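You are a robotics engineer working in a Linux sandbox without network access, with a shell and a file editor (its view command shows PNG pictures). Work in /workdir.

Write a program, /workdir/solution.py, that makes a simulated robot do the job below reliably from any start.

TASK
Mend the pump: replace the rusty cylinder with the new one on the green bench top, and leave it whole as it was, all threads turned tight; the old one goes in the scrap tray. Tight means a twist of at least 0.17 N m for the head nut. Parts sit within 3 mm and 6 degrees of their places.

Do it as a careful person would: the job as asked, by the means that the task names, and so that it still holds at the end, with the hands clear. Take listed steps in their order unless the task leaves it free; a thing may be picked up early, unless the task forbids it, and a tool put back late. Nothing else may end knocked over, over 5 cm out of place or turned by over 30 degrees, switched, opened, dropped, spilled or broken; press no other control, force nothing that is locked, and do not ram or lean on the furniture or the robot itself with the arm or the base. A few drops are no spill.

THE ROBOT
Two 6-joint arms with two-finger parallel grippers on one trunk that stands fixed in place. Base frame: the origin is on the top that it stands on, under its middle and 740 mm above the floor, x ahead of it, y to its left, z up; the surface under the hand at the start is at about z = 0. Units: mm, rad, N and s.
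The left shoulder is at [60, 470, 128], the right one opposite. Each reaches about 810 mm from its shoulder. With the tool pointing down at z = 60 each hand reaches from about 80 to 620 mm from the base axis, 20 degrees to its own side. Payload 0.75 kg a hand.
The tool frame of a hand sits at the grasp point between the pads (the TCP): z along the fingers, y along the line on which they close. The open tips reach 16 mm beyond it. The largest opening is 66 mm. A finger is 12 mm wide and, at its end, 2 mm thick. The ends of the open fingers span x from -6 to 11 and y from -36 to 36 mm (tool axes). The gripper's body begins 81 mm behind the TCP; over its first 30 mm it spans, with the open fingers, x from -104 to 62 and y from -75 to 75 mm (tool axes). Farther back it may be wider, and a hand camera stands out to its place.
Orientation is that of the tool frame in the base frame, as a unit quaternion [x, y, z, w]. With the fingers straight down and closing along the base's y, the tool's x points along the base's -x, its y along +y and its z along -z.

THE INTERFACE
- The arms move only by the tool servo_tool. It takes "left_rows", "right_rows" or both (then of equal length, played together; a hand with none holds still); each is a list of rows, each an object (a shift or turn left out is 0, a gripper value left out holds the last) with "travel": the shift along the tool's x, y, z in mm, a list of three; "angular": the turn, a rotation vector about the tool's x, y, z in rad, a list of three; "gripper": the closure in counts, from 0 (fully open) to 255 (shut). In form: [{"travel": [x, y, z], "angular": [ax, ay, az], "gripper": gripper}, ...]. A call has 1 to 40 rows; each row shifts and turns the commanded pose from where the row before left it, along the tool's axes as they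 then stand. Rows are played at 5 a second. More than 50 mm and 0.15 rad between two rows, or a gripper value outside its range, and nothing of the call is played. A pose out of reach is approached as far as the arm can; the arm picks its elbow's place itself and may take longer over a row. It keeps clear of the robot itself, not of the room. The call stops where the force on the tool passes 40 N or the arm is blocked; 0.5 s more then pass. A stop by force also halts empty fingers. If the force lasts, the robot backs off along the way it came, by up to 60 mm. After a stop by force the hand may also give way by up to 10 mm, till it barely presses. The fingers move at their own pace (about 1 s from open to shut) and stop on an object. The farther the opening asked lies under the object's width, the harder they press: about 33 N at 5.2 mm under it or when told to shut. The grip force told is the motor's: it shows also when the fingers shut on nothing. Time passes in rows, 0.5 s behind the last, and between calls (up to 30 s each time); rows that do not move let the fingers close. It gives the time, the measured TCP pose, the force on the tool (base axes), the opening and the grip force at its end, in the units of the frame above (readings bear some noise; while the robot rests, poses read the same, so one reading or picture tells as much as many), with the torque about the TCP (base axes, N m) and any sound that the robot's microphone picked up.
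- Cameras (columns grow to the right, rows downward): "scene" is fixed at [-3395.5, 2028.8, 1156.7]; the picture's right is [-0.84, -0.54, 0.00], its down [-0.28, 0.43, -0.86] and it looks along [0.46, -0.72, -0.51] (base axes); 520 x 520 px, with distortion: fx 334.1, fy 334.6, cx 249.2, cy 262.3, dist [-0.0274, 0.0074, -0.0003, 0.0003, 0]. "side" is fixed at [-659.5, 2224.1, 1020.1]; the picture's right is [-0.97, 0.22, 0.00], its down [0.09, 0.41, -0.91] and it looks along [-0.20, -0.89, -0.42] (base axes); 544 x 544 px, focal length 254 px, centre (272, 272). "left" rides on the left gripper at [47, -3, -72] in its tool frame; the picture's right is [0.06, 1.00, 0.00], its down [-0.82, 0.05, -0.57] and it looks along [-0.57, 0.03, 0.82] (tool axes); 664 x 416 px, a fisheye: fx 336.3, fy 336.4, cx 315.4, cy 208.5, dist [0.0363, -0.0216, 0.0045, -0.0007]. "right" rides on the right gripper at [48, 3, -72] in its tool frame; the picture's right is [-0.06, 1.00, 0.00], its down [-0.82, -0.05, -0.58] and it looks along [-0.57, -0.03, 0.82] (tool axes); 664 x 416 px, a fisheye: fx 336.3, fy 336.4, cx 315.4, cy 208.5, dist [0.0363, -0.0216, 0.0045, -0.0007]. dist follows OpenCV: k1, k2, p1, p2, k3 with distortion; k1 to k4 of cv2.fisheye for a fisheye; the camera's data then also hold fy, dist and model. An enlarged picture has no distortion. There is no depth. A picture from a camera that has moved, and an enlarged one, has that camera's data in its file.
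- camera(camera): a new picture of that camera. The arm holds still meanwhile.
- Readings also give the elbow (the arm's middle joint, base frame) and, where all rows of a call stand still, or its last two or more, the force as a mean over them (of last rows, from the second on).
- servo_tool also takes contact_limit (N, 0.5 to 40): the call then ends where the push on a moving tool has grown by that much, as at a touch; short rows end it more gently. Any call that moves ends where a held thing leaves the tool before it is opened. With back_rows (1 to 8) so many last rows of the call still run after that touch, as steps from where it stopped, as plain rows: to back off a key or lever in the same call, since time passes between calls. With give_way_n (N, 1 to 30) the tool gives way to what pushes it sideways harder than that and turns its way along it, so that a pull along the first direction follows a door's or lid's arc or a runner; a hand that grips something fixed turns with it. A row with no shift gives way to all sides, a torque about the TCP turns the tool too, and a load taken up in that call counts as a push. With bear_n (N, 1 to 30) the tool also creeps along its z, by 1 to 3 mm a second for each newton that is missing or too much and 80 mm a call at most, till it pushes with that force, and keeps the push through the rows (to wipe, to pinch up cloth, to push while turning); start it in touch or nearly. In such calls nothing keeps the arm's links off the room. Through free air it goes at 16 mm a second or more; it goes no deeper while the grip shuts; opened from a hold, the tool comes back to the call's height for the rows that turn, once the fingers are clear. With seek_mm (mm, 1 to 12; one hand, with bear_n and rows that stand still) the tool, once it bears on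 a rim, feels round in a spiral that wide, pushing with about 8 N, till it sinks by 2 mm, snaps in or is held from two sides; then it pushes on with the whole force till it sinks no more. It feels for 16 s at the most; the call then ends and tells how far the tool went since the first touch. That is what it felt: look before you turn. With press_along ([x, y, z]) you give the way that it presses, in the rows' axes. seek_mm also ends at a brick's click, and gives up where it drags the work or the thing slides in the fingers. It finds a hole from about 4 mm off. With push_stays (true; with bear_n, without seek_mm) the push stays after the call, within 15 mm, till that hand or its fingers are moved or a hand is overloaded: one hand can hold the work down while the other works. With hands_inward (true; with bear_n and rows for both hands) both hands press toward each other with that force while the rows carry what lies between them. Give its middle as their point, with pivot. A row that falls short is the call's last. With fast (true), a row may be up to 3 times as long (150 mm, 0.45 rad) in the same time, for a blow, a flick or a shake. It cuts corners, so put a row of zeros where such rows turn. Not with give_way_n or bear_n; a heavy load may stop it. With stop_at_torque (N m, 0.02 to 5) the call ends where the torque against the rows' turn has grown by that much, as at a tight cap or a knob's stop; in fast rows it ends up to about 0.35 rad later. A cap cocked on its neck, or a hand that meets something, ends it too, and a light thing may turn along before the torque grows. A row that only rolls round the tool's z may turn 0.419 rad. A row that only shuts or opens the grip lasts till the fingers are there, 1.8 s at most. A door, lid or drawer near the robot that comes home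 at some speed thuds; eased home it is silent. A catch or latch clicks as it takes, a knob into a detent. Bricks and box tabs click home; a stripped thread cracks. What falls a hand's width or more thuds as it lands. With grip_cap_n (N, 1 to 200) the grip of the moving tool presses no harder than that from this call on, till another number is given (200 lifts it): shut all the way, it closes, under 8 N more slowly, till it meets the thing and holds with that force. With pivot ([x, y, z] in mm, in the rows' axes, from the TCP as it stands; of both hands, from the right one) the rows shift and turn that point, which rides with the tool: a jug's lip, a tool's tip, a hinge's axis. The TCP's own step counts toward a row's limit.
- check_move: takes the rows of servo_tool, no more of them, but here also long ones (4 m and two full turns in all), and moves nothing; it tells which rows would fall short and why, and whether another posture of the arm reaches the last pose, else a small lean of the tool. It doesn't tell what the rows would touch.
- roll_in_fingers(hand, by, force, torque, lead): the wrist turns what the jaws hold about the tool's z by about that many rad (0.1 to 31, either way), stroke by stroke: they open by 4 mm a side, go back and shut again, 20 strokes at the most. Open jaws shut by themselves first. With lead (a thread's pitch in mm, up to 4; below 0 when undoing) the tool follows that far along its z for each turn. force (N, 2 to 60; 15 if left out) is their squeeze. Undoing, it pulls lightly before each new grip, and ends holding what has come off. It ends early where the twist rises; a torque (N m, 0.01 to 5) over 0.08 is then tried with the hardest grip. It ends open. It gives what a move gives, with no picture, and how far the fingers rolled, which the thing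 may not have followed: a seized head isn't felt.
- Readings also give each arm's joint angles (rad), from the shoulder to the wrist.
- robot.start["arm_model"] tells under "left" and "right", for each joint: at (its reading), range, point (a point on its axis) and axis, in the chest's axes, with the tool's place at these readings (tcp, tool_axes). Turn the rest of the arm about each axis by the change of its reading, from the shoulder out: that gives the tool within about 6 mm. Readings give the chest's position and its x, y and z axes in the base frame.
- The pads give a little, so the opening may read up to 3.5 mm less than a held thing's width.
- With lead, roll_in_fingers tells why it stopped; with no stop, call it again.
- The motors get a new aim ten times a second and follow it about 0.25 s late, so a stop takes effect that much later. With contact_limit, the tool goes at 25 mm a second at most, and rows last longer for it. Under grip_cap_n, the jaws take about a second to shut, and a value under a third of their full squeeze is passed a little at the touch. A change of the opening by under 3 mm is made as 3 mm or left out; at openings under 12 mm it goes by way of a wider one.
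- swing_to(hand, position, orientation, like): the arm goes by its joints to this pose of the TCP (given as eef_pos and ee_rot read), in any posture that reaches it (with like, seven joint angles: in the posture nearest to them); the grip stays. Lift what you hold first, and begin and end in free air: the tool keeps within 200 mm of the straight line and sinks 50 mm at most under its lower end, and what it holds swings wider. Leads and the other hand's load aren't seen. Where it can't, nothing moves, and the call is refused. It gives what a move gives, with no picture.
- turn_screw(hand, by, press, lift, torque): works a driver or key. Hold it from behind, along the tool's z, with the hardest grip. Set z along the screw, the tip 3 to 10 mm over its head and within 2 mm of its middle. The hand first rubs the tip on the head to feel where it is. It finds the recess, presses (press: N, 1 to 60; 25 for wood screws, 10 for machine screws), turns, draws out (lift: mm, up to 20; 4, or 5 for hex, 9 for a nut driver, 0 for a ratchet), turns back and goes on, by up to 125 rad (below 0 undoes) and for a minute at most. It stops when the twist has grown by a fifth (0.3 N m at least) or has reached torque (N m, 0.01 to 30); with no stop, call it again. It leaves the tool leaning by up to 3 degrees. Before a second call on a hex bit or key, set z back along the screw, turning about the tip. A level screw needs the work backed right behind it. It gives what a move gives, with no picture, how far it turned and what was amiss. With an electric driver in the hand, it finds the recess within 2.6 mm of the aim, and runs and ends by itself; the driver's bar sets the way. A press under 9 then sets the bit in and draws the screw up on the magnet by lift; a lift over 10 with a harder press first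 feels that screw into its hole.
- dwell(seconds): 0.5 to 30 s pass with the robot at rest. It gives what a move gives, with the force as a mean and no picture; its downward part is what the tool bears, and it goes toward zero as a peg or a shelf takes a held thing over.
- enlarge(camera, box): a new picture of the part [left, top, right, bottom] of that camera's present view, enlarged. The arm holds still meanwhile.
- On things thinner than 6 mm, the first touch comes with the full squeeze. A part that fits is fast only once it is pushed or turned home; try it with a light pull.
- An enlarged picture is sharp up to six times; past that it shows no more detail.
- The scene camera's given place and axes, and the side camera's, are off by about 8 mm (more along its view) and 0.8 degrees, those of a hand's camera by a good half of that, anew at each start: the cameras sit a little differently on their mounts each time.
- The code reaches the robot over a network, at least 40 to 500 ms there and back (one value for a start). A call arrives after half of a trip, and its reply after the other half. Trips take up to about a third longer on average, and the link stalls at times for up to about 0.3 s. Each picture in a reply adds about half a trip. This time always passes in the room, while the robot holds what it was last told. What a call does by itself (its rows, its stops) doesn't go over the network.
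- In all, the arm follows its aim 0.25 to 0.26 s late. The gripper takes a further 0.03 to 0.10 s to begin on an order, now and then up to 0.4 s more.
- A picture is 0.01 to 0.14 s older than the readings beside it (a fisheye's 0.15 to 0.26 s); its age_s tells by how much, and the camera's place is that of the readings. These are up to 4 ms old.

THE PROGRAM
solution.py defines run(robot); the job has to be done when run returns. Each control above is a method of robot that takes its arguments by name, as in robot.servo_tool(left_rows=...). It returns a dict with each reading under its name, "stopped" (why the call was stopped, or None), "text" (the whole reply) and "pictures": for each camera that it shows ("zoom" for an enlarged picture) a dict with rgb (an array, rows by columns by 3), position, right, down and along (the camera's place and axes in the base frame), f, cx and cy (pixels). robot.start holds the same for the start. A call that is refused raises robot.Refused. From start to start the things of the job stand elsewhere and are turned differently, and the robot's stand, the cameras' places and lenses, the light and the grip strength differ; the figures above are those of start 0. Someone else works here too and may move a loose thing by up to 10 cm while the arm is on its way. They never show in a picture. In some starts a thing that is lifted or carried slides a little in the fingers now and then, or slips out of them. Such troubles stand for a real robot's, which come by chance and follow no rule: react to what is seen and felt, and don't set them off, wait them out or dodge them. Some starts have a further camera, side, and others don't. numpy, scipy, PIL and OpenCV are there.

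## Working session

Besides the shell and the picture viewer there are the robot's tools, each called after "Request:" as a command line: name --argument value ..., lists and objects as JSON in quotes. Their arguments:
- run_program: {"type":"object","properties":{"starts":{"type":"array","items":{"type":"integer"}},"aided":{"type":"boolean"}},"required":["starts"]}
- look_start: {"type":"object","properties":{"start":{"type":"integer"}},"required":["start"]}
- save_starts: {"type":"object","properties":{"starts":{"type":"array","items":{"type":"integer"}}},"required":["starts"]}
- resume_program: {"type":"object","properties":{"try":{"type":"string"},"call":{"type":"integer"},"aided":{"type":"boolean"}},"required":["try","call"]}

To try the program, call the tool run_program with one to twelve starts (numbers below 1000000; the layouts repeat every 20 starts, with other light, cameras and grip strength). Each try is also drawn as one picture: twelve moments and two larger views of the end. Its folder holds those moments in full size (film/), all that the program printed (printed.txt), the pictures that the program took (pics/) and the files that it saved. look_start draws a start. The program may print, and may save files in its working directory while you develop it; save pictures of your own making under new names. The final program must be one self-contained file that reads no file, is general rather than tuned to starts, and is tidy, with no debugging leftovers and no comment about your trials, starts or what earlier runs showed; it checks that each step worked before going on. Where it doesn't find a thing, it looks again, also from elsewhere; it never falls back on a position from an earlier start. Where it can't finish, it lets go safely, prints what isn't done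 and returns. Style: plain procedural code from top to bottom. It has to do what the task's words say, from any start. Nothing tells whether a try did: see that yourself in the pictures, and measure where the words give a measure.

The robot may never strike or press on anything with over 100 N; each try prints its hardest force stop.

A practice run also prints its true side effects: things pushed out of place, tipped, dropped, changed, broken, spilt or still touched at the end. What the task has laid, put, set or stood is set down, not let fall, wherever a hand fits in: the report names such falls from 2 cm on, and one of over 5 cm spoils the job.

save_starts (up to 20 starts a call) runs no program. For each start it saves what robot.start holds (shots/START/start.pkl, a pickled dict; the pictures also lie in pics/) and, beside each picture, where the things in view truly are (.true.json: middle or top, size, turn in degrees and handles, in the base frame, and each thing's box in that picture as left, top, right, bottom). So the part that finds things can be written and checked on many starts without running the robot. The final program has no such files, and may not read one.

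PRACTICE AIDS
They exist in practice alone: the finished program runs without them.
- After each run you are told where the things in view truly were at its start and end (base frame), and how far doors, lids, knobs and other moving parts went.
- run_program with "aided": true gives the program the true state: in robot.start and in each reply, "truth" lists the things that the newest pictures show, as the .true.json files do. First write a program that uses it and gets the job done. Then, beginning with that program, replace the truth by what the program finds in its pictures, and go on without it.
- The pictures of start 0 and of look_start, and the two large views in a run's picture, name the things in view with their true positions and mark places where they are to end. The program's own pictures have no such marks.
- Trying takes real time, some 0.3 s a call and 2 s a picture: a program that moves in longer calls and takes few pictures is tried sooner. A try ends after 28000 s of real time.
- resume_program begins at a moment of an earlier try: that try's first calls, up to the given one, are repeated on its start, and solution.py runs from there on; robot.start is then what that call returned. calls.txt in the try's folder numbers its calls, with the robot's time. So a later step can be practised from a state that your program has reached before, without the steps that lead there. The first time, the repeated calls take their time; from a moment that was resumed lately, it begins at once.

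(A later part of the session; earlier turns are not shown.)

Request:
run_program --starts '[0]' --aided true

```text
start 0: the program ran to its end; ended at 17 s after 18 calls; force stops 0; side effects: none; picture: runs/002_start0/film.png
truly, at the start (base frame, mm): cylinder middle [357.0, 84.0, 25.0], turned -99.0 degrees; head gasket middle [175.0, 75.0, 160.0], turned -90.0 degrees; head cover middle [175.0, 75.0, 176.0], turned -90.0 degrees; cylinder middle [175.0, -115.0, 125.0], turned -90.0 degrees; valve plate middle [175.0, -115.0, 154.0], turned -90.0 degrees; head gasket middle [175.0, -115.0, 160.0], turned -90.0 degrees; head cover middle [175.0, -115.0, 175.0], turned -90.0 degrees; copper pipe middle [175.0, -20.0, 203.0], turned -90.0 degrees; head nut middle [136.0, 75.0, 194.0], turned -90.0 degrees; head nut middle [214.0, 75.0, 194.0], turned -90.0 degrees; head nut middle [136.0, -115.0, 194.0], turned -90.0 degrees; head nut middle [214.0, -115.0, 194.0], turned -90.0 degrees; rusty cylinder middle [175.0, 75.0, 125.0], turned -90.0 degrees; pump scrap top [317.0, 217.0, 4.0], turned -122.0 degrees; leaflet middle [387.0, -242.0, 133.0], turned -88.0 degrees; scrap tray middle [317.0, 217.0, 13.0], turned -122.0 degrees
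truly, at the end (base frame, mm): cylinder middle [357.0, 84.0, 25.0], turned -99.0 degrees; valve plate middle [175.0, 75.0, 154.0], turned -90.0 degrees; head gasket middle [175.0, 75.0, 160.0], turned -90.0 degrees; head cover middle [175.0, 75.0, 176.0], turned -90.0 degrees; cylinder middle [175.0, -115.0, 125.0], turned -90.0 degrees; valve plate middle [175.0, -115.0, 154.0], turned -90.0 degrees; head gasket middle [175.0, -115.0, 160.0], turned -90.0 degrees; head cover middle [175.0, -115.0, 175.0], turned -90.0 degrees; copper pipe middle [175.0, -20.0, 203.0], turned -90.0 degrees; head nut middle [136.0, 75.0, 194.0], turned -90.0 degrees; head nut middle [214.0, 75.0, 194.0], turned -90.0 degrees; head nut middle [136.0, -115.0, 194.0], turned -90.0 degrees; head nut middle [214.0, -115.0, 194.0], turned -90.0 degrees; rusty cylinder middle [175.0, 75.0, 125.0], turned -90.0 degrees; pump scrap top [317.0, 217.0, 4.0], turned -122.0 degrees; leaflet middle [387.0, -242.0, 133.0], turned -88.0 degrees
eft_ft_torque: [0.16, 0.05, -0.03]
left_grip_width: 66.0
left_finger_force: 0.1
left_joint angles: [0.955, -0.52, 0.0, 2.203, 0.279, 1.115, -0.703]
left_elbow: [4.0, 550.0, 418.0]
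right_eef_pos: [201.5, -246.3, 298.3]
right_ee_rot: [-0.001, 0.991, -0.006, 0.131]
right_ft_force: [2.0, 4.1, 3.2]
right_ft_torque: [-0.1, 0.1, -0.05]
right_grip_width: 66.0
right_finger_force: 0.0
right_joint angles: [1.192, -0.361, 0.0, 1.726, -0.248, 1.686, 1.148]
right_elbow: [40.9, -517.0, 430.2]
left joints allow a turn about the tool's z of: [2.269, -3.665]
chest position: [-0.2, -0.1, 128.0]
chest axes: [[1.0, 0.0, 0.0], [0.0, 1.0, 0.0], [0.0, 0.0, 1.0]]
go left [175. 220. 330.] -> [173.4 226.7 331.4] [-1.7  -0.41  0.16] None []
clock: 14.5
left_eef_pos: [173.4, 226.7, 331.4]
left_ee_rot: [0.706, 0.708, -0.008, 0.013]
left_ft_force: [-2.2, 5.5, -6.2]
left_ft_torque: [-0.14, -0.01, -0.06]
left_grip_width: 66.0
left_finger_force: 0.0
left_joint angles: [1.131, -0.265, 0.0, 1.504, 0.007, 1.874, -0.438]
left_elbow: [50.9, 489.0, 433.0]
right_eef_pos: [201.4, -246.4, 298.2]
right_ee_rot: [-0.001, 0.991, -0.006, 0.131]
right_ft_force: [1.9, 3.4, 2.5]
right_ft_torque: [-0.06, 0.08, -0.02]
right_grip_width: 66.0
right_finger_force: 0.1
right_joint angles: [1.192, -0.361, 0.0, 1.726, -0.248, 1.686, 1.148]
right_elbow: [40.9, -517.0, 430.2]
left joints allow a turn about the tool's z of: [2.618, -3.491]
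chest position: [-0.2, -0.1, 128.0]
chest axes: [[1.0, 0.0, 0.0], [0.0, 1.0, 0.0], [0.0, 0.0, 1.0]]
go left [230.  75. 330.] -> [205.6 137.7 329.6] [-10.01 -10.7  -36.91] None []
clock: 16.8
left_eef_pos: [205.6, 137.7, 329.6]
left_ee_rot: [0.327, 0.932, -0.001, -0.155]
left_ft_force: [-5.2, 9.5, -9.0]
left_ft_torque: [-0.16, -0.17, 0.06]
left_grip_width: 66.0
left_finger_force: 0.3
left_joint angles: [1.047, 0.241, 0.0, 0.937, 0.248, 2.185, 0.49]
left_elbow: [124.8, 358.0, 404.9]
left hand out of reach, approached as far as the arm can: row 9 (row 9: joint 5 at its end (1 is at the shoulder); short by 11.0 mm and 0.105 rad)
right_eef_pos: [201.3, -246.4, 298.3]
right_ee_rot: [-0.001, 0.991, -0.006, 0.131]
right_ft_force: [1.5, 3.3, 2.2]
right_ft_torque: [-0.1, 0.1, 0.01]
right_grip_width: 66.0
right_finger_force: 0.1
right_joint angles: [1.192, -0.363, 0.0, 1.726, -0.248, 1.686, 1.148]
right_elbow: [40.9, -517.0, 430.2]
left joints allow a turn about the tool's z of: [3.491, -2.443]
chest position: [-0.2, -0.1, 128.0]
chest axes: [[1.0, 0.0, 0.0], [0.0, 1.0, 0.0], [0.0, 0.0, 1.0]]
```

```bash
cd /workdir; ls -R runs; cat runs/002_start0/calls.txt; grep -E "^go|allow|enlarg" runs/002_start0/printed.txt
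```

```text
runs:
002_start0

runs/002_start0:
calls.txt
film
film.png
pics
printed.txt
solution.py

runs/002_start0/film:
00_0s.png
01_0s.png
02_6s.png
03_6s.png
04_6s.png
05_6s.png
06_13s.png
07_13s.png
08_13s.png
09_13s.png
10_17s.png
11_17s.png

runs/002_start0/pics:
000_left.json
000_left.png
000_right.json
000_right.png
000_scene.json
000_scene.png
000_side.json
000_side.png
002_right.json
002_right.png
004_right.json
004_right.png
005_zoom.json
005_zoom.png
008_left.json
008_left.png
010_left.json
010_left.png
012_left.json
012_left.png
015_left.json
015_left.png
018_left.json
018_left.png
019_zoom.json
019_zoom.png
020_zoom.json
020_zoom.png
1 2.6 s servo_tool
2 2.7 s camera
3 4.1 s servo_tool
4 4.2 s camera
5 4.3 s enlarge
6 6.0 s servo_tool
7 6.1 s camera
8 7.3 s servo_tool
9 7.4 s camera
10 10.8 s servo_tool
11 10.9 s camera
12 12.5 s servo_tool
13 12.6 s camera
14 14.5 s servo_tool
15 16.8 s servo_tool
16 16.9 s camera
17 17.1 s enlarge
18 17.2 s enlarge
go right [ 260. -250.  350.] -> [ 258.6 -251.7  348.3] [-0.46  0.11  0.23] None []
right joints allow a turn about the tool's z of: [2.094, -3.84]
go right [ 200. -250.  300.] -> [ 202.  -245.4  299.2] [-0.55  0.18 -0.19] None []
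right joints allow a turn about the tool's z of: [1.745, -4.189]
go left [175.  75. 340.] -> [174.6  77.3 341.8] [-0.34 -0.23 -0.34] None []
left joints allow a turn about the tool's z of: [4.189, -1.745]
go left [175.  75. 270.] -> [176.   69.6 259.1] [1.6  0.23 0.11] None []
left joints allow a turn about the tool's z of: [4.363, -1.745]
go left [175. 160. 300.] -> [175.1 159.3 302.1] [-0.49 -0.    0.49] None []
left joints allow a turn about the tool's z of: [2.618, -3.316]
go left [175. 220. 200.] -> [174.8 221.9 203.2] [ 0.01  0.23 -0.47] None []
left joints allow a turn about the tool's z of: [2.269, -3.665]
go left [175. 220. 330.] -> [173.4 226.7 331.4] [-1.7  -0.41  0.16] None []
left joints allow a turn about the tool's z of: [2.618, -3.491]
go left [230.  75. 330.] -> [205.6 137.7 329.6] [-10.01 -10.7  -36.91] None []
left joints allow a turn about the tool's z of: [3.491, -2.443]
```

View /workdir/runs/002_start0/film.png

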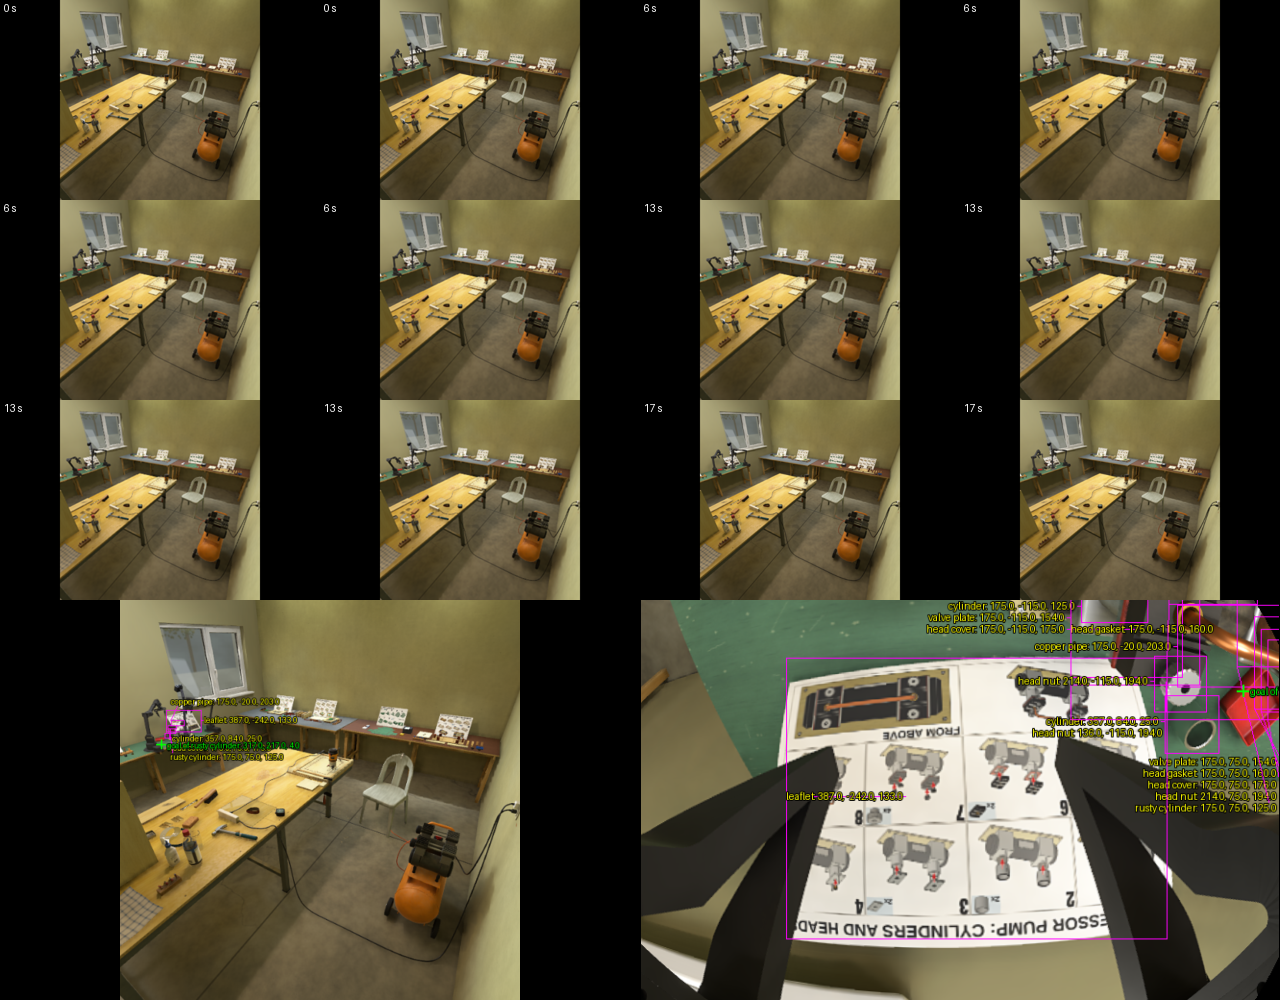

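```bash
cd /workdir; cat > mont.py <<'E'
import sys
from PIL import Image, ImageDraw
def mont(files,out,cols=2,rot=False,scale=1.0):
    ims=[Image.open(f).convert('RGB') for f in files]
    if rot: ims=[i.rotate(180) for i in ims]
    if scale!=1: ims=[i.resize((int(i.width*scale),int(i.height*scale)),Image.LANCZOS) for i in ims]
    w=max(i.width for i in ims);h=max(i.height for i in ims)
    W=Image.new('RGB',(w*cols,h*((len(ims)+cols-1)//cols)))
    for k,i in enumerate(ims):
        W.paste(i,((k%cols)*w,(k//cols)*h))
        ImageDraw.Draw(W).text(((k%cols)*w+3,(k//cols)*h+3),files[k].split('/')[-1],fill=(255,255,0))
    W.save(out)
if __name__=='__main__':
    a=sys.argv[1:]
    mont(a[4:],a[0],int(a[1]),a[2]=='r',float(a[3]))
E
P=runs/002_start0/pics; python3 mont.py v/a.png 2 n 1.4 $P/008_left.png $P/010_left.png $P/012_left.png $P/015_left.png $P/018_left.png $P/002_right.png; python3 mont.py v/b.png 2 n 1 $P/005_zoom.png $P/019_zoom.png $P/020_zoom.png; cat $P/005_zoom.json
```

```text
{"position": [137.4, -242.2, 355.9], "right": [0.0572, 0.9984, 0.003], "down": [0.6409, -0.039, 0.7667], "along": [0.7655, -0.0419, -0.642], "f": 712.5, "cx": 290.1, "cy": 610.2, "age_s": 0.243}
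```

View /workdir/v/a.png

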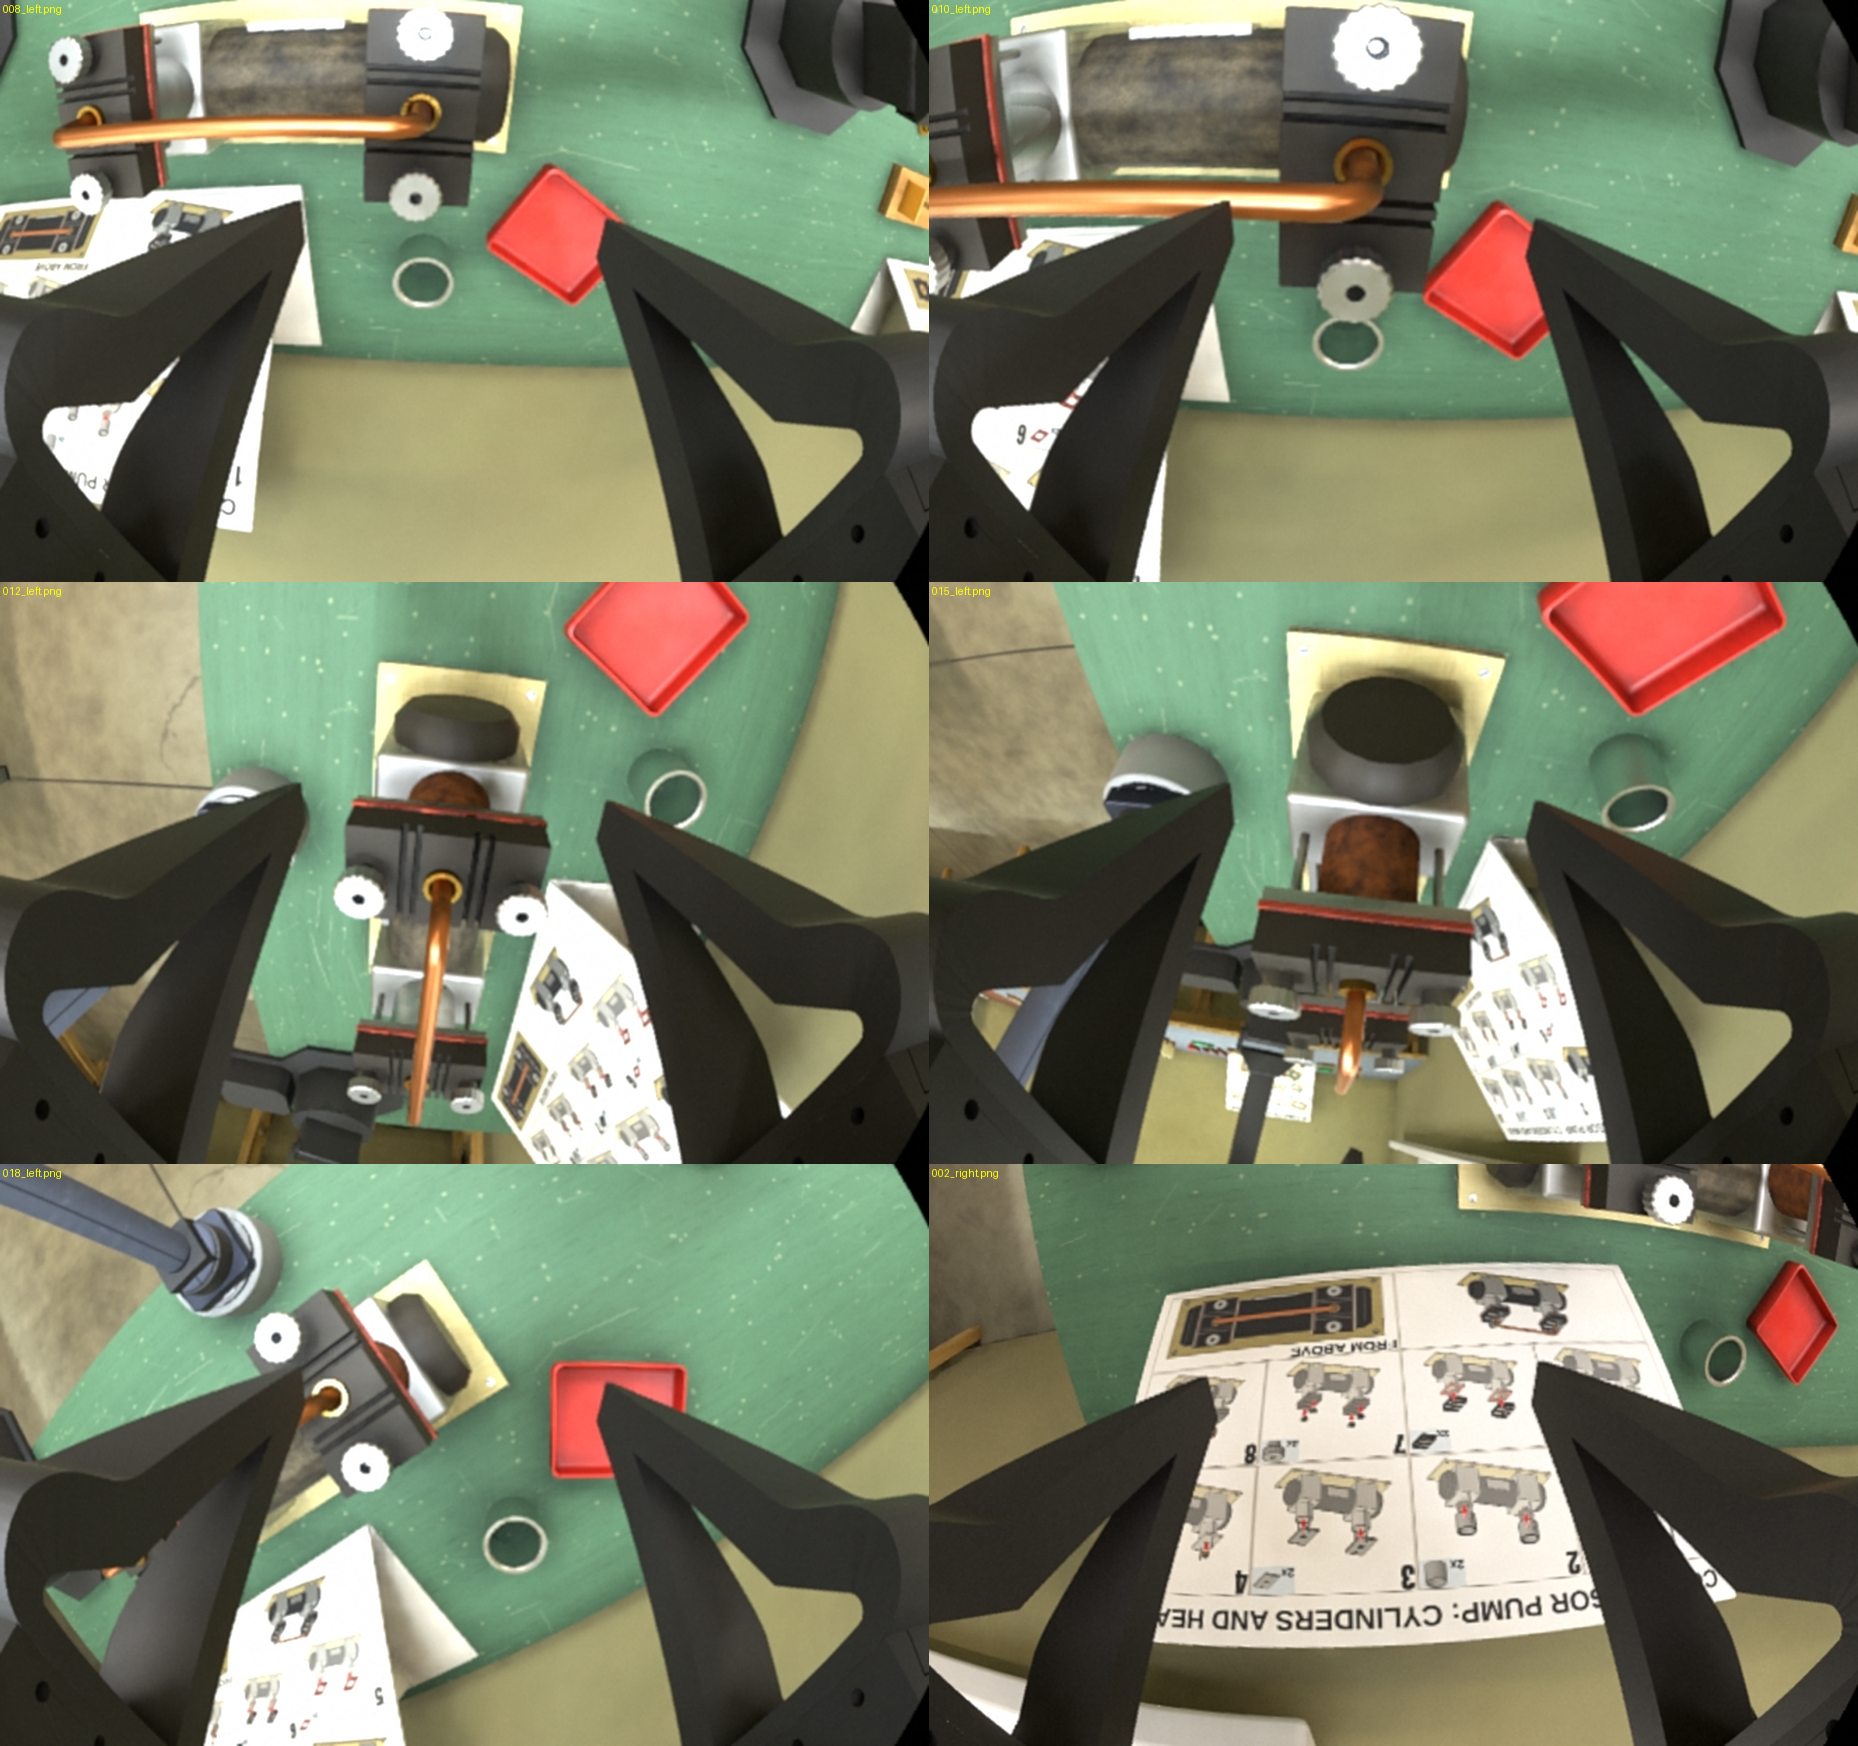

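View /workdir/v/b.png

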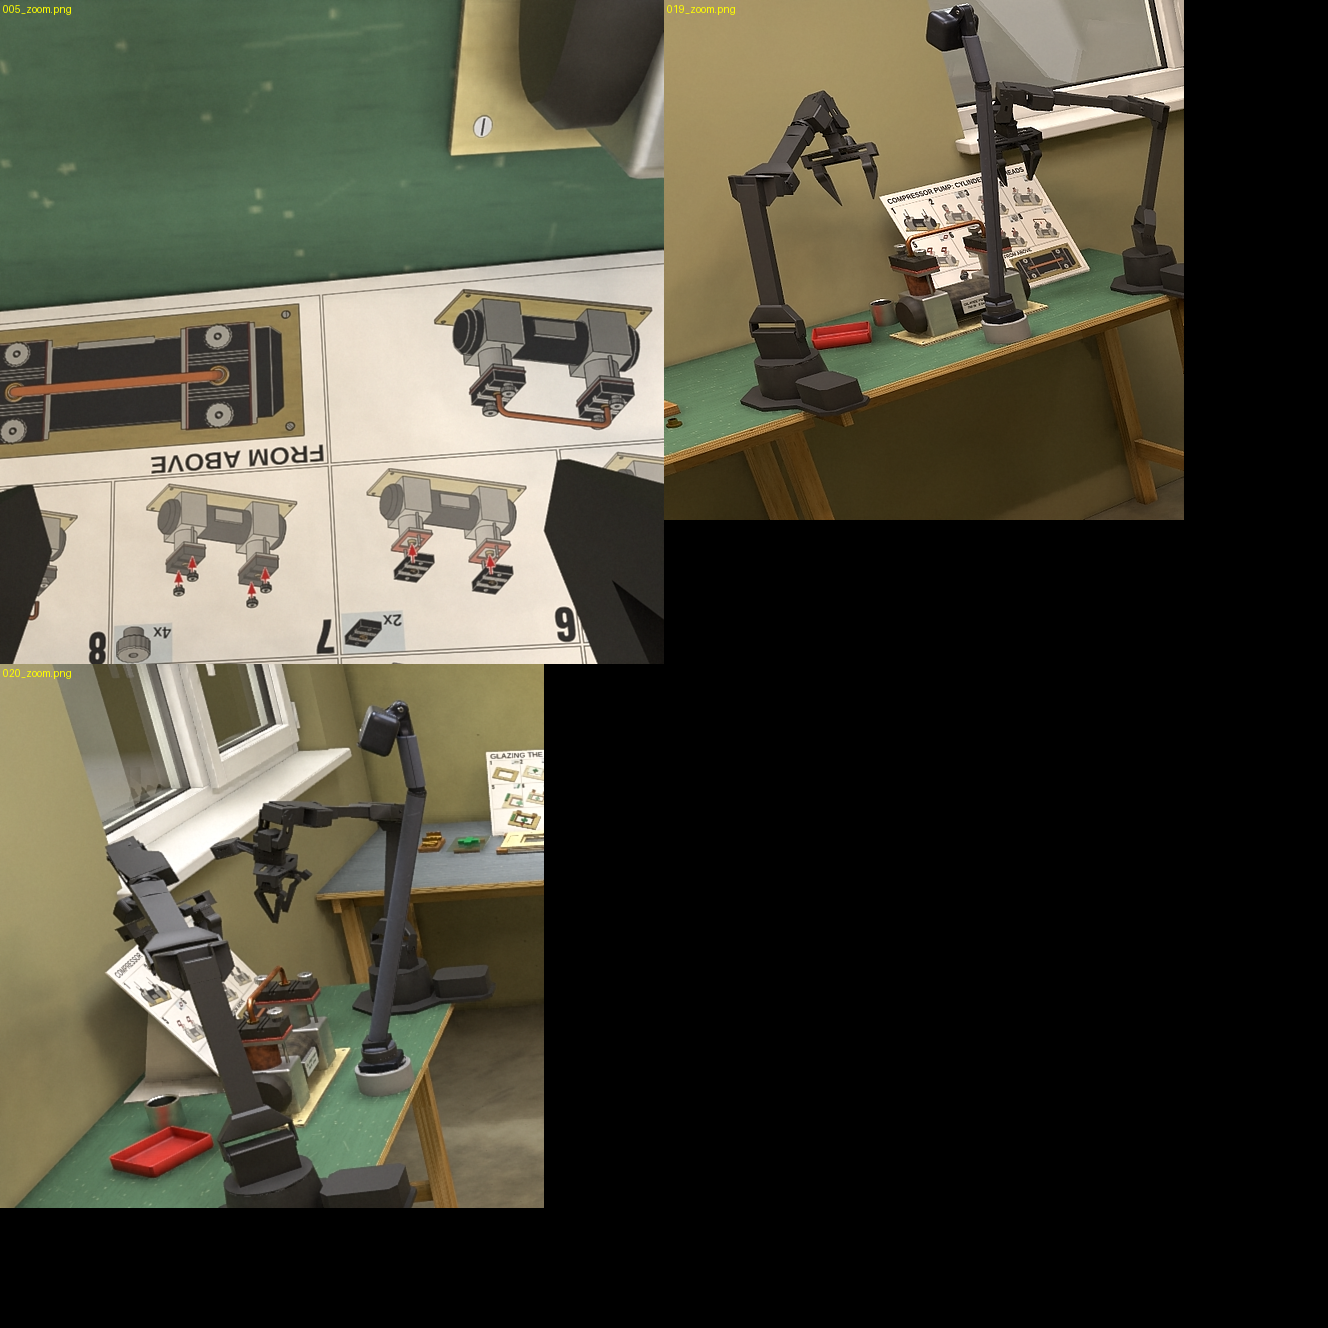

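```bash
cd /workdir; cat > solution.py <<'E'
import numpy as np, pickle
from scipy.spatial.transform import Rotation as Rot
DOWN=np.diag([-1.,1,-1])
def run(robot):
    S={'r':robot.start}
    def pose(h):
        r=S['r']; return np.array(r[h+'_eef_pos']),Rot.from_quat(r[h+'_ee_rot']).as_matrix()
    C={h:pose(h) for h in('left','right')}
    def go(h,p,R):
        p0,R0=C[h]; p=np.array(p,float)
        rv=Rot.from_matrix(R0.T@R).as_rotvec()
        n=int(max(1,np.ceil(np.linalg.norm(p-p0)/25),np.ceil(np.linalg.norm(rv)/0.12)))
        rows=[];Rc=R0
        for i in range(n):
            rows.append({'travel':list(Rc.T@(p-p0)/n),'angular':list(rv/n)})
            Rc=Rc@Rot.from_rotvec(rv/n).as_matrix()
        r=robot.servo_tool(**{h+'_rows':rows}); S['r']=r
        C[h]=(p,R)
        p1,R1=pose(h)
        print('go',h,p,'->',(p1-p).round(1),np.degrees(Rot.from_matrix(R1@R.T).as_rotvec()).round(2),r['stopped'],r[h+'_ft_force'])
    def ori(yaw=0,pitch=0):
        return Rot.from_euler('z',yaw,degrees=True).as_matrix()@Rot.from_euler('y',pitch,degrees=True).as_matrix()@DOWN
    def proj(c,P):
        d=np.array(P,float)-c['position']; x,y,z=d@c['right'],d@c['down'],d@c['along']
        r=np.hypot(x,y); t=np.arctan2(r,z); k=c['dist']
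        td=t*(1+k[0]*t**2+k[1]*t**4+k[2]*t**6+k[3]*t**8)
        return c['cx']+c['f']*td*x/r,c['cy']+c['fy']*td*y/r
    for y in(-340,-150):
        go('right',[270,y,300],ori(0,-10))
        c=robot.camera(camera='right')['pictures']['right']
        robot.enlarge(camera='right',box=[220,180,440,360])
        robot.enlarge(camera='right',box=[220,60,440,240])
    go('right',[270,-400,300],ori(0,-10))
    robot.enlarge(camera='right',box=[250,200,400,350])
    go('right',[270,-400,340],ori(0,0))
    go('left',[175,220,330],ori(-90,0))
    go('left',[175,200,200],ori(-90,-40))
    c=robot.camera(camera='left')['pictures']['left']
    u,v=proj(c,[175,75,170]); 
    robot.enlarge(camera='left',box=[int(u-110),int(v-110),int(u+110),int(v+110)])
    go('left',[175,220,330],ori(-90,0))
    go('left',[190,75,290],ori(-90,0))
    c=robot.camera(camera='left')['pictures']['left']
    u,v=proj(c,[175,75,185]); 
    robot.enlarge(camera='left',box=[int(u-120),max(0,int(v-100)),int(u+120),int(v+100)])
    u,v=proj(c,[175,75,185]); 
    robot.enlarge(camera='left',box=[int(u-50),max(0,int(v-50)),int(u+50),int(v+50)])
    for k in range(3):
        go('left',[190,75,300],ori(-90,0))
        go('left',[190,75,290],ori(-90,0))
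    for k in range(5):
        go('left',[190+k,75,290],ori(-90,0))
    for k in range(5):
        go('left',[190,75+k,290],ori(-90,0))
E
```

```text
(no output)
```

Request:
run_program --starts '[0]'

```text
start 0: the program ran to its end; ended at 31 s after 36 calls; force stops 0; side effects: none; picture: runs/003_start0/film.png
truly, at the start (base frame, mm): cylinder middle [357.0, 84.0, 25.0], turned -99.0 degrees; head gasket middle [175.0, 75.0, 160.0], turned -90.0 degrees; head cover middle [175.0, 75.0, 176.0], turned -90.0 degrees; cylinder middle [175.0, -115.0, 125.0], turned -90.0 degrees; valve plate middle [175.0, -115.0, 154.0], turned -90.0 degrees; head gasket middle [175.0, -115.0, 160.0], turned -90.0 degrees; head cover middle [175.0, -115.0, 175.0], turned -90.0 degrees; copper pipe middle [175.0, -20.0, 203.0], turned -90.0 degrees; head nut middle [136.0, 75.0, 194.0], turned -90.0 degrees; head nut middle [214.0, 75.0, 194.0], turned -90.0 degrees; head nut middle [136.0, -115.0, 194.0], turned -90.0 degrees; head nut middle [214.0, -115.0, 194.0], turned -90.0 degrees; rusty cylinder middle [175.0, 75.0, 125.0], turned -90.0 degrees; pump scrap top [317.0, 217.0, 4.0], turned -122.0 degrees; leaflet middle [387.0, -242.0, 133.0], turned -88.0 degrees; scrap tray middle [317.0, 217.0, 13.0], turned -122.0 degrees
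truly, at the end (base frame, mm): cylinder middle [357.0, 84.0, 25.0], turned -99.0 degrees; valve plate middle [175.0, 75.0, 154.0], turned -90.0 degrees; head gasket middle [175.0, 75.0, 160.0], turned -90.0 degrees; head cover middle [175.0, 75.0, 176.0], turned -90.0 degrees; cylinder middle [175.0, -115.0, 125.0], turned -90.0 degrees; valve plate middle [175.0, -115.0, 154.0], turned -90.0 degrees; head gasket middle [175.0, -115.0, 160.0], turned -90.0 degrees; head cover middle [175.0, -115.0, 175.0], turned -90.0 degrees; copper pipe middle [175.0, -20.0, 203.0], turned -90.0 degrees; head nut middle [136.0, 75.0, 194.0], turned -90.0 degrees; head nut middle [214.0, 75.0, 194.0], turned -90.0 degrees; head nut middle [136.0, -115.0, 194.0], turned -90.0 degrees; head nut middle [214.0, -115.0, 194.0], turned -90.0 degrees; rusty cylinder middle [175.0, 75.0, 125.0], turned -90.0 degrees; pump scrap top [317.0, 217.0, 4.0], turned -122.0 degrees; leaflet middle [387.0, -242.0, 133.0], turned -88.0 degrees
go right [ 270. -340.  300.] -> [ 1.1  0.8 -1.5] [-0.46  0.71 -0.04] None [4.4, 3.1, 5.9]
go right [ 270. -150.  300.] -> [-1.4 -1.2 -1.8] [-0.47 -0.21  0.07] None [-4.0, -7.0, -6.6]
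go right [ 270. -400.  300.] -> [ 2.9  2.9 -0.1] [-0.35  0.02  0.08] None [5.1, 2.3, 4.9]
go right [ 270. -400.  340.] -> [-2.1  0.8 -1.6] [-0.34 -0.57 -0.11] None [-4.9, -1.6, -6.6]
go left [175. 220. 330.] -> [ 1.3 -3.3 -2.4] [0.65 0.16 0.4 ] None [3.2, -8.3, 5.7]
go left [175. 200. 200.] -> [-0.1 -0.7 -0.3] [ 0.93 -0.06 -0.41] None [4.2, -4.8, 2.5]
go left [175. 220. 330.] -> [-1.1  2.6  0.3] [-0.89 -0.24  0.16] None [-1.8, 5.4, -5.5]
go left [190.  75. 290.] -> [-1.   3.1  3. ] [-0.32 -0.32  0.16] None [-3.1, 9.9, -7.7]
go left [190.  75. 300.] -> [-0.9  2.2  2.7] [-0.41 -0.24  0.16] None [-3.4, 10.9, -7.3]
go left [190.  75. 290.] -> [-0.1 -0.1  1. ] [ 0.08 -0.08  0.16] None [2.0, -5.7, 5.4]
go left [190.  75. 300.] -> [-0.9  2.1  1.5] [-0.16 -0.16  0.16] None [-2.9, 9.3, -7.6]
go left [190.  75. 290.] -> [-0.8  0.1  1.4] [ 0.08 -0.08  0.16] None [1.5, -5.1, 4.6]
go left [190.  75. 300.] -> [-1.2  1.7  1.3] [-0.32 -0.32  0.16] None [-3.1, 10.4, -8.4]
go left [190.  75. 290.] -> [-0.5 -0.2  2. ] [ 0.   -0.16  0.16] None [2.6, -5.7, 4.1]
go left [190.  75. 290.] -> [-0.9 -0.2  1. ] [ 0.08 -0.24  0.16] None [2.2, -5.5, 6.2]
go left [191.  75. 290.] -> [-1.9 -0.2  0.9] [ 0.08 -0.24  0.16] None [-0.4, 1.4, 0.3]
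go left [192.  75. 290.] -> [-2.5  0.   0.9] [ 0.08 -0.24  0.32] None [0.3, -1.1, 0.3]
go left [193.  75. 290.] -> [-2.5  0.2  0.9] [ 0.08 -0.24  0.32] None [-0.3, 0.4, 1.7]
go left [194.  75. 290.] -> [-2.4  0.5  0.8] [ 0.08 -0.24  0.32] None [-0.5, -0.2, 0.9]
go left [190.  75. 290.] -> [ 0.1 -0.3  0.4] [ 0.   -0.16  0.16] None [2.4, -4.7, 5.6]
go left [190.  76. 290.] -> [-0.2 -1.1 -0.4] [ 0.24 -0.08  0.16] None [3.5, -5.8, 5.4]
go left [190.  77. 290.] -> [-0.6 -1.7 -1.1] [ 0.32 -0.16  0.16] None [2.4, -7.5, 5.9]
go left [190.  78. 290.] -> [-0.3 -2.7 -3.1] [0.49 0.   0.16] None [2.5, -6.5, 4.7]
go left [190.  79. 290.] -> [-0.3 -3.1 -4.8] [0.65 0.   0.16] None [2.5, -9.8, 5.3]
```

```bash
cd /workdir; P=runs/003_start0/pics; ls $P | grep png; Z=$(ls $P/*zoom.png); set -- $Z; python3 mont.py v/a.png 3 r 1 $1 $2 $3 $4 $5;  python3 mont.py v/b.png 3 r 1 $6 $7 $8
```

```text
000_left.png
000_right.png
000_scene.png
000_side.png
002_right.png
003_zoom.png
004_zoom.png
006_right.png
007_zoom.png
008_zoom.png
011_zoom.png
016_left.png
017_zoom.png
020_left.png
021_zoom.png
022_zoom.png
```

View /workdir/v/a.png

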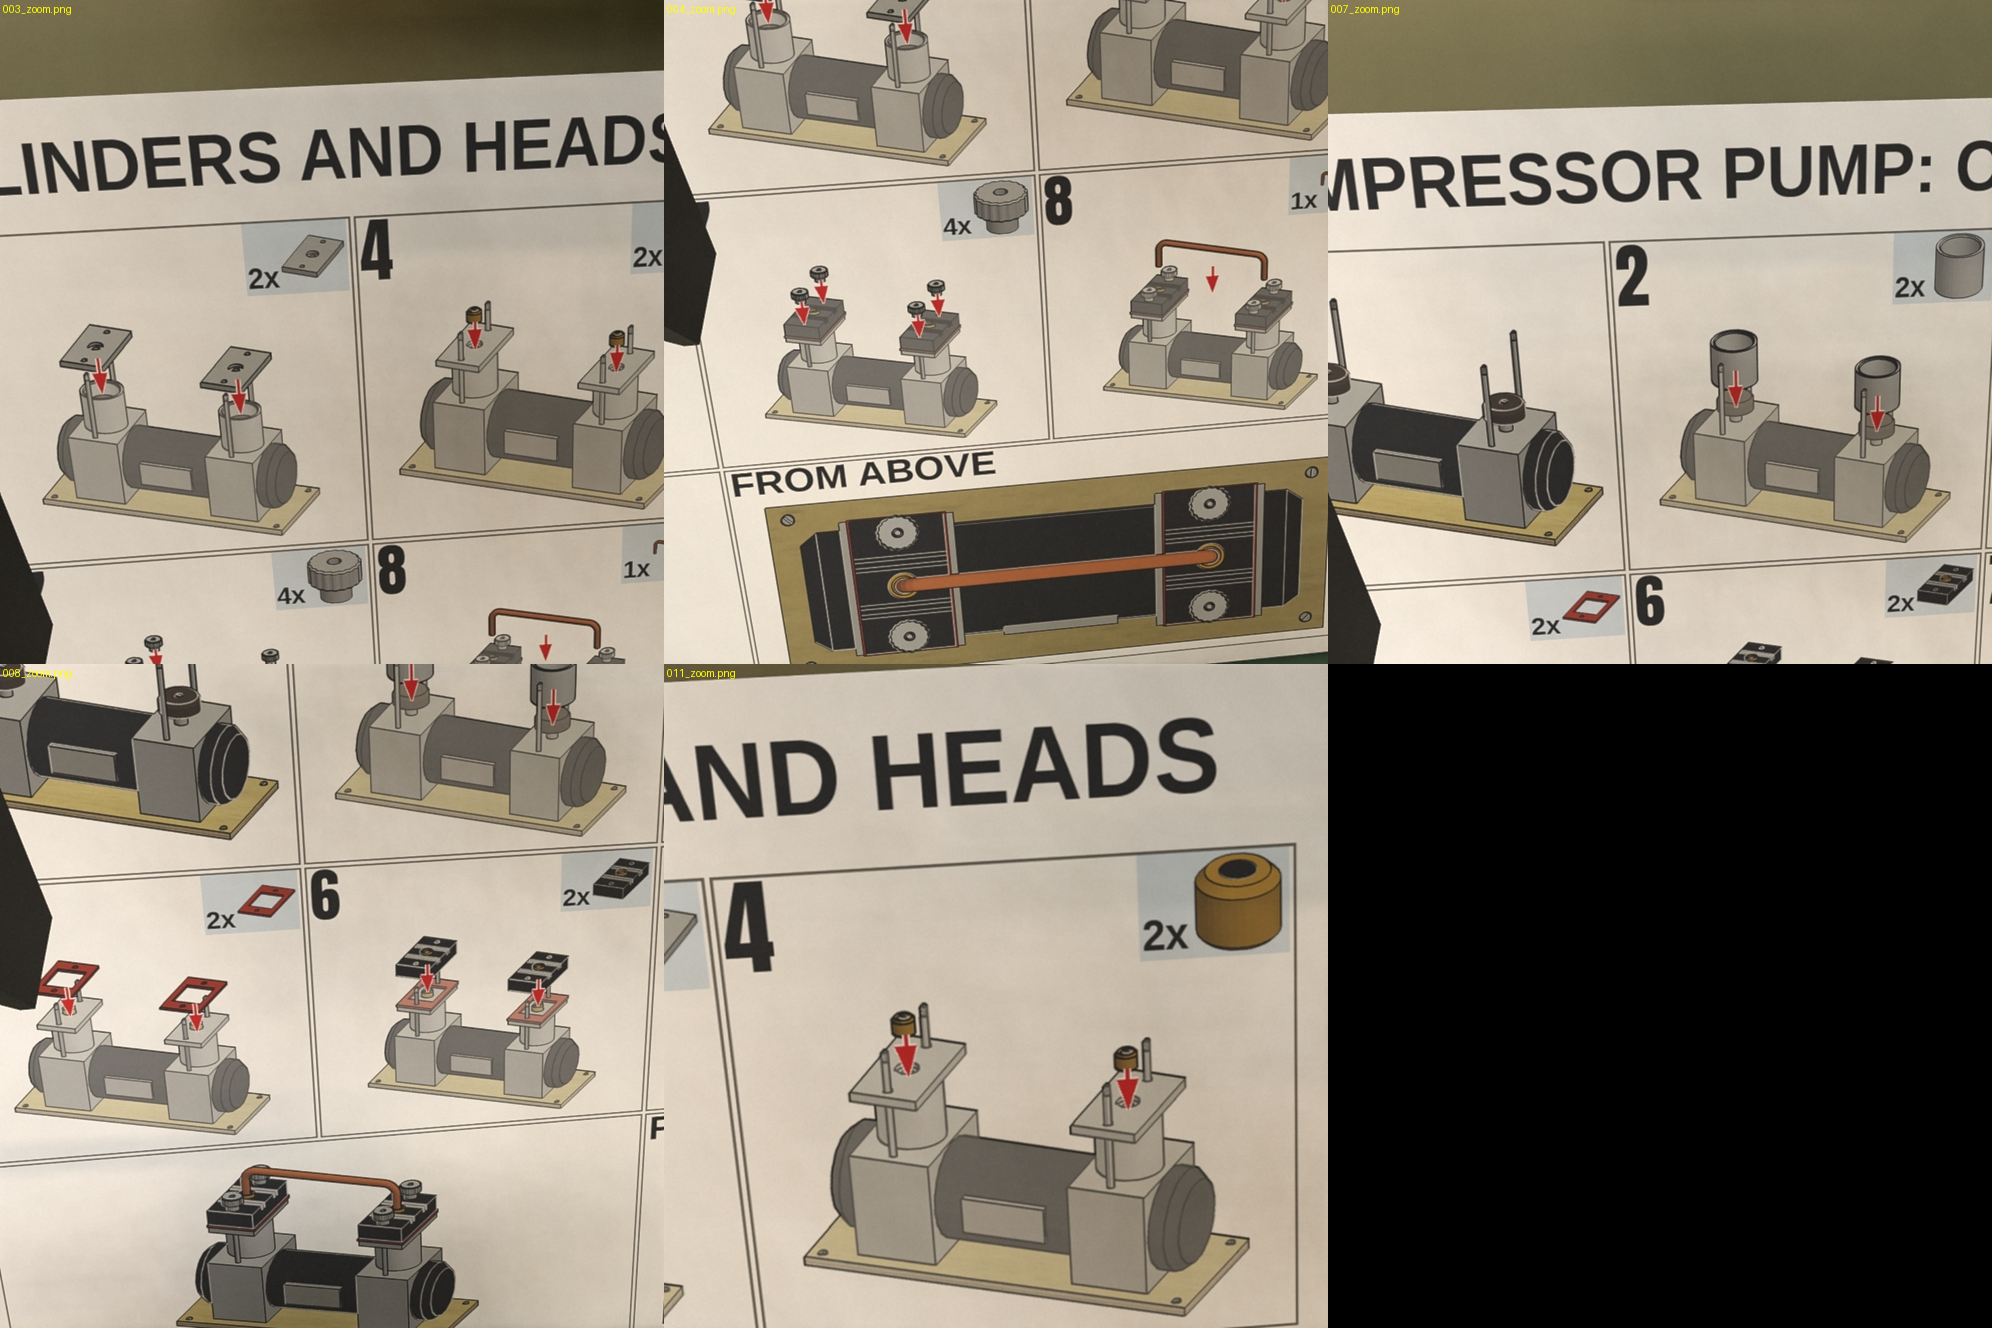

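View /workdir/v/b.png

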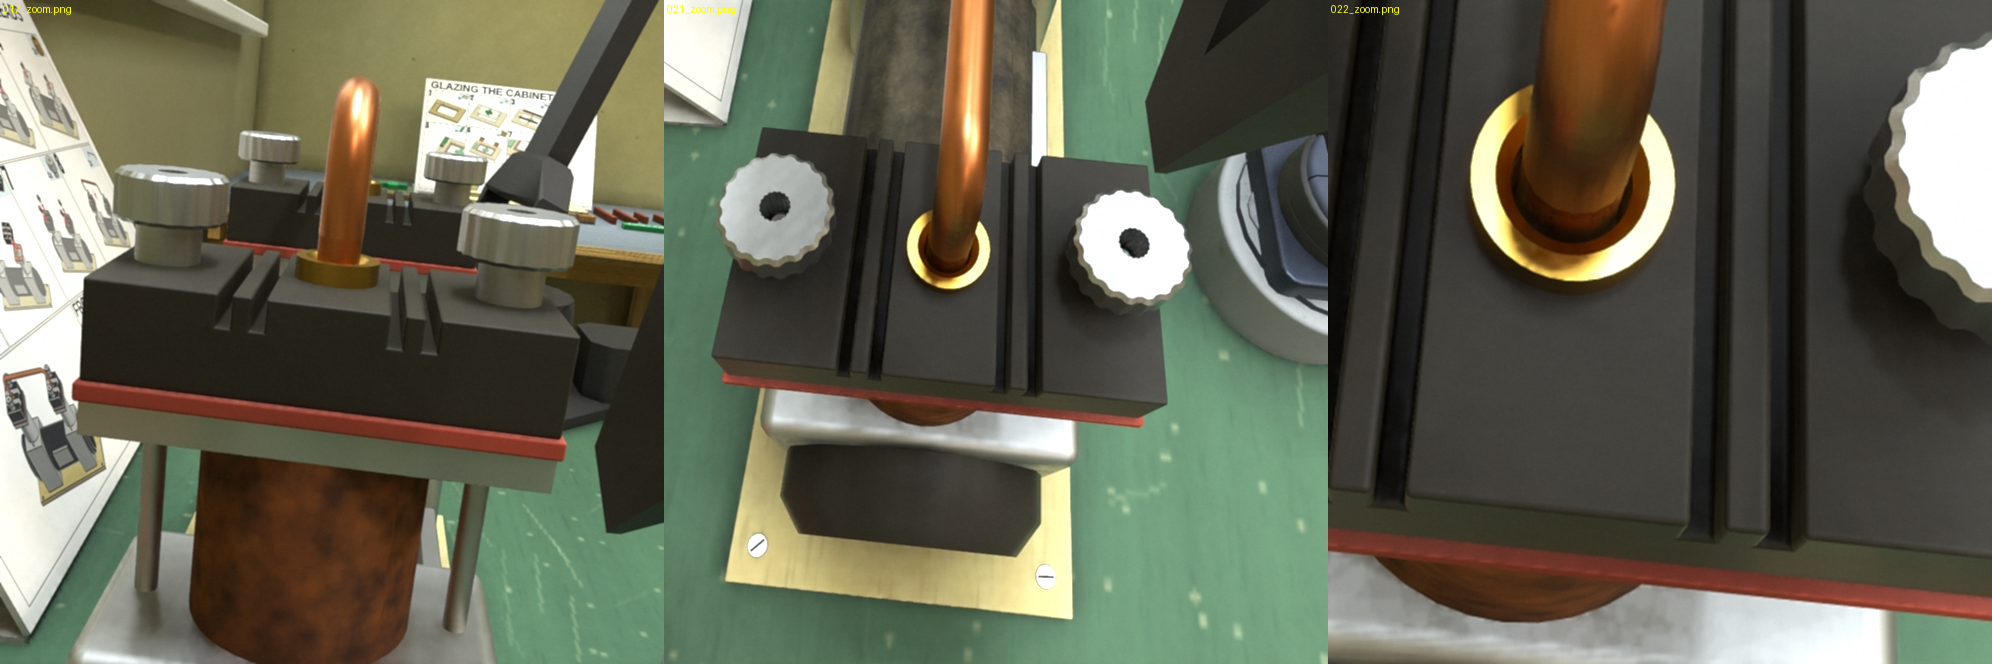

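```bash
cd /workdir; df -h . | tail -1; cat > solution.py <<'E'
import numpy as np, pickle
from scipy.spatial.transform import Rotation as Rot
DOWN=np.diag([-1.,1,-1])
def run(robot):
    S={'r':robot.start}; LOG=[]
    def log(kind,r,**k):
        d={a:b for a,b in r.items() if a!='pictures'}
        d['pictures']={n:{a:b for a,b in c.items() if a!='rgb'} for n,c in r['pictures'].items()}
        d['kind']=kind; d.update(k); LOG.append(d)
    log('start',robot.start)
    def pose(h):
        r=S['r']; return np.array(r[h+'_eef_pos']),Rot.from_quat(r[h+'_ee_rot']).as_matrix()
    C={h:pose(h) for h in('left','right')}
    def go(h,p,R,g=None,rest=1):
        p0,R0=C[h]; p=np.array(p,float)
        rv=Rot.from_matrix(R0.T@R).as_rotvec()
        n=int(max(1,np.ceil(np.linalg.norm(p-p0)/25),np.ceil(np.linalg.norm(rv)/0.12)))
        rows=[];Rc=R0
        for i in range(n):
            rows.append({'travel':list(Rc.T@(p-p0)/n),'angular':list(rv/n)})
            Rc=Rc@Rot.from_rotvec(rv/n).as_matrix()
        if g is not None: rows[0]['gripper']=g
        rows+=[{}]*rest
        r=robot.servo_tool(**{h+'_rows':rows}); S['r']=r
        C[h]=(p,R)
        p1,R1=pose(h)
        log('go',r,hand=h,cmd=(p,R))
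        if 'reach' in r['text'] or r['stopped']: print(p,r['text'][-400:])
    def ori(yaw=0,pitch=0,roll=0):
        return Rot.from_euler('ZYX',[yaw,pitch,roll],degrees=True).as_matrix()@DOWN
    def cam(h):
        r=robot.camera(camera=h); log('cam',r,hand=h); return r['pictures'][h]
    def zoom(h,box):
        r=robot.enlarge(camera=h,box=box); log('zoom',r,hand=h)
    h='left'
    for p,o in [([130,75,310],(0,0)),([130,30,290],(0,0)),([100,120,290],(0,0)),([175,75,270],(0,0)),([175,120,300],(-45,0)),([175,160,300],(-90,0)),([175,100,270],(-90,0)),
                ([200,100,290],(-135,0)),([215,75,290],(-179,0)),([175,120,290],(-90,0,15)),([175,120,290],(-90,0,-15)),([175,160,260],(-90,-25)),([175,200,200],(-90,-45)),([175,230,150],(-90,-60)),([175,200,300],(-90,0)),([130,75,310],(0,0))]:
        go(h,p,ori(*o)); cam(h)
    zoom(h,[180,0,440,260])
    for g in (64,128,192,255,0):
        go(h,[130,75,310],ori(),g=g,rest=5); cam(h)
    rng=np.random.default_rng(0)
    P=np.array([160,90,275.])
    for k in range(50):
        go(h,P+rng.normal(size=3)*(6 if k<25 else 2),ori(*(rng.normal(size=3)*(1.5 if k<25 else .5))))
        if k%4==0: cam(h)
    r=robot.dwell(seconds=3); log('dwell',r)
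    go(h,[200,300,330],ori())
    h='right'
    for p,o in [([150,-115,310],(0,0)),([175,-170,300],(45,0)),([175,-170,300],(90,0)),([175,-80,290],(90,-15)),([175,-20,280],(90,-25))]:
        go(h,p,ori(*o)); cam(h)
    pickle.dump(LOG,open('log.pkl','wb'))
E
```

```text
/dev/vda        252G  1.5G   80G   2% /
```

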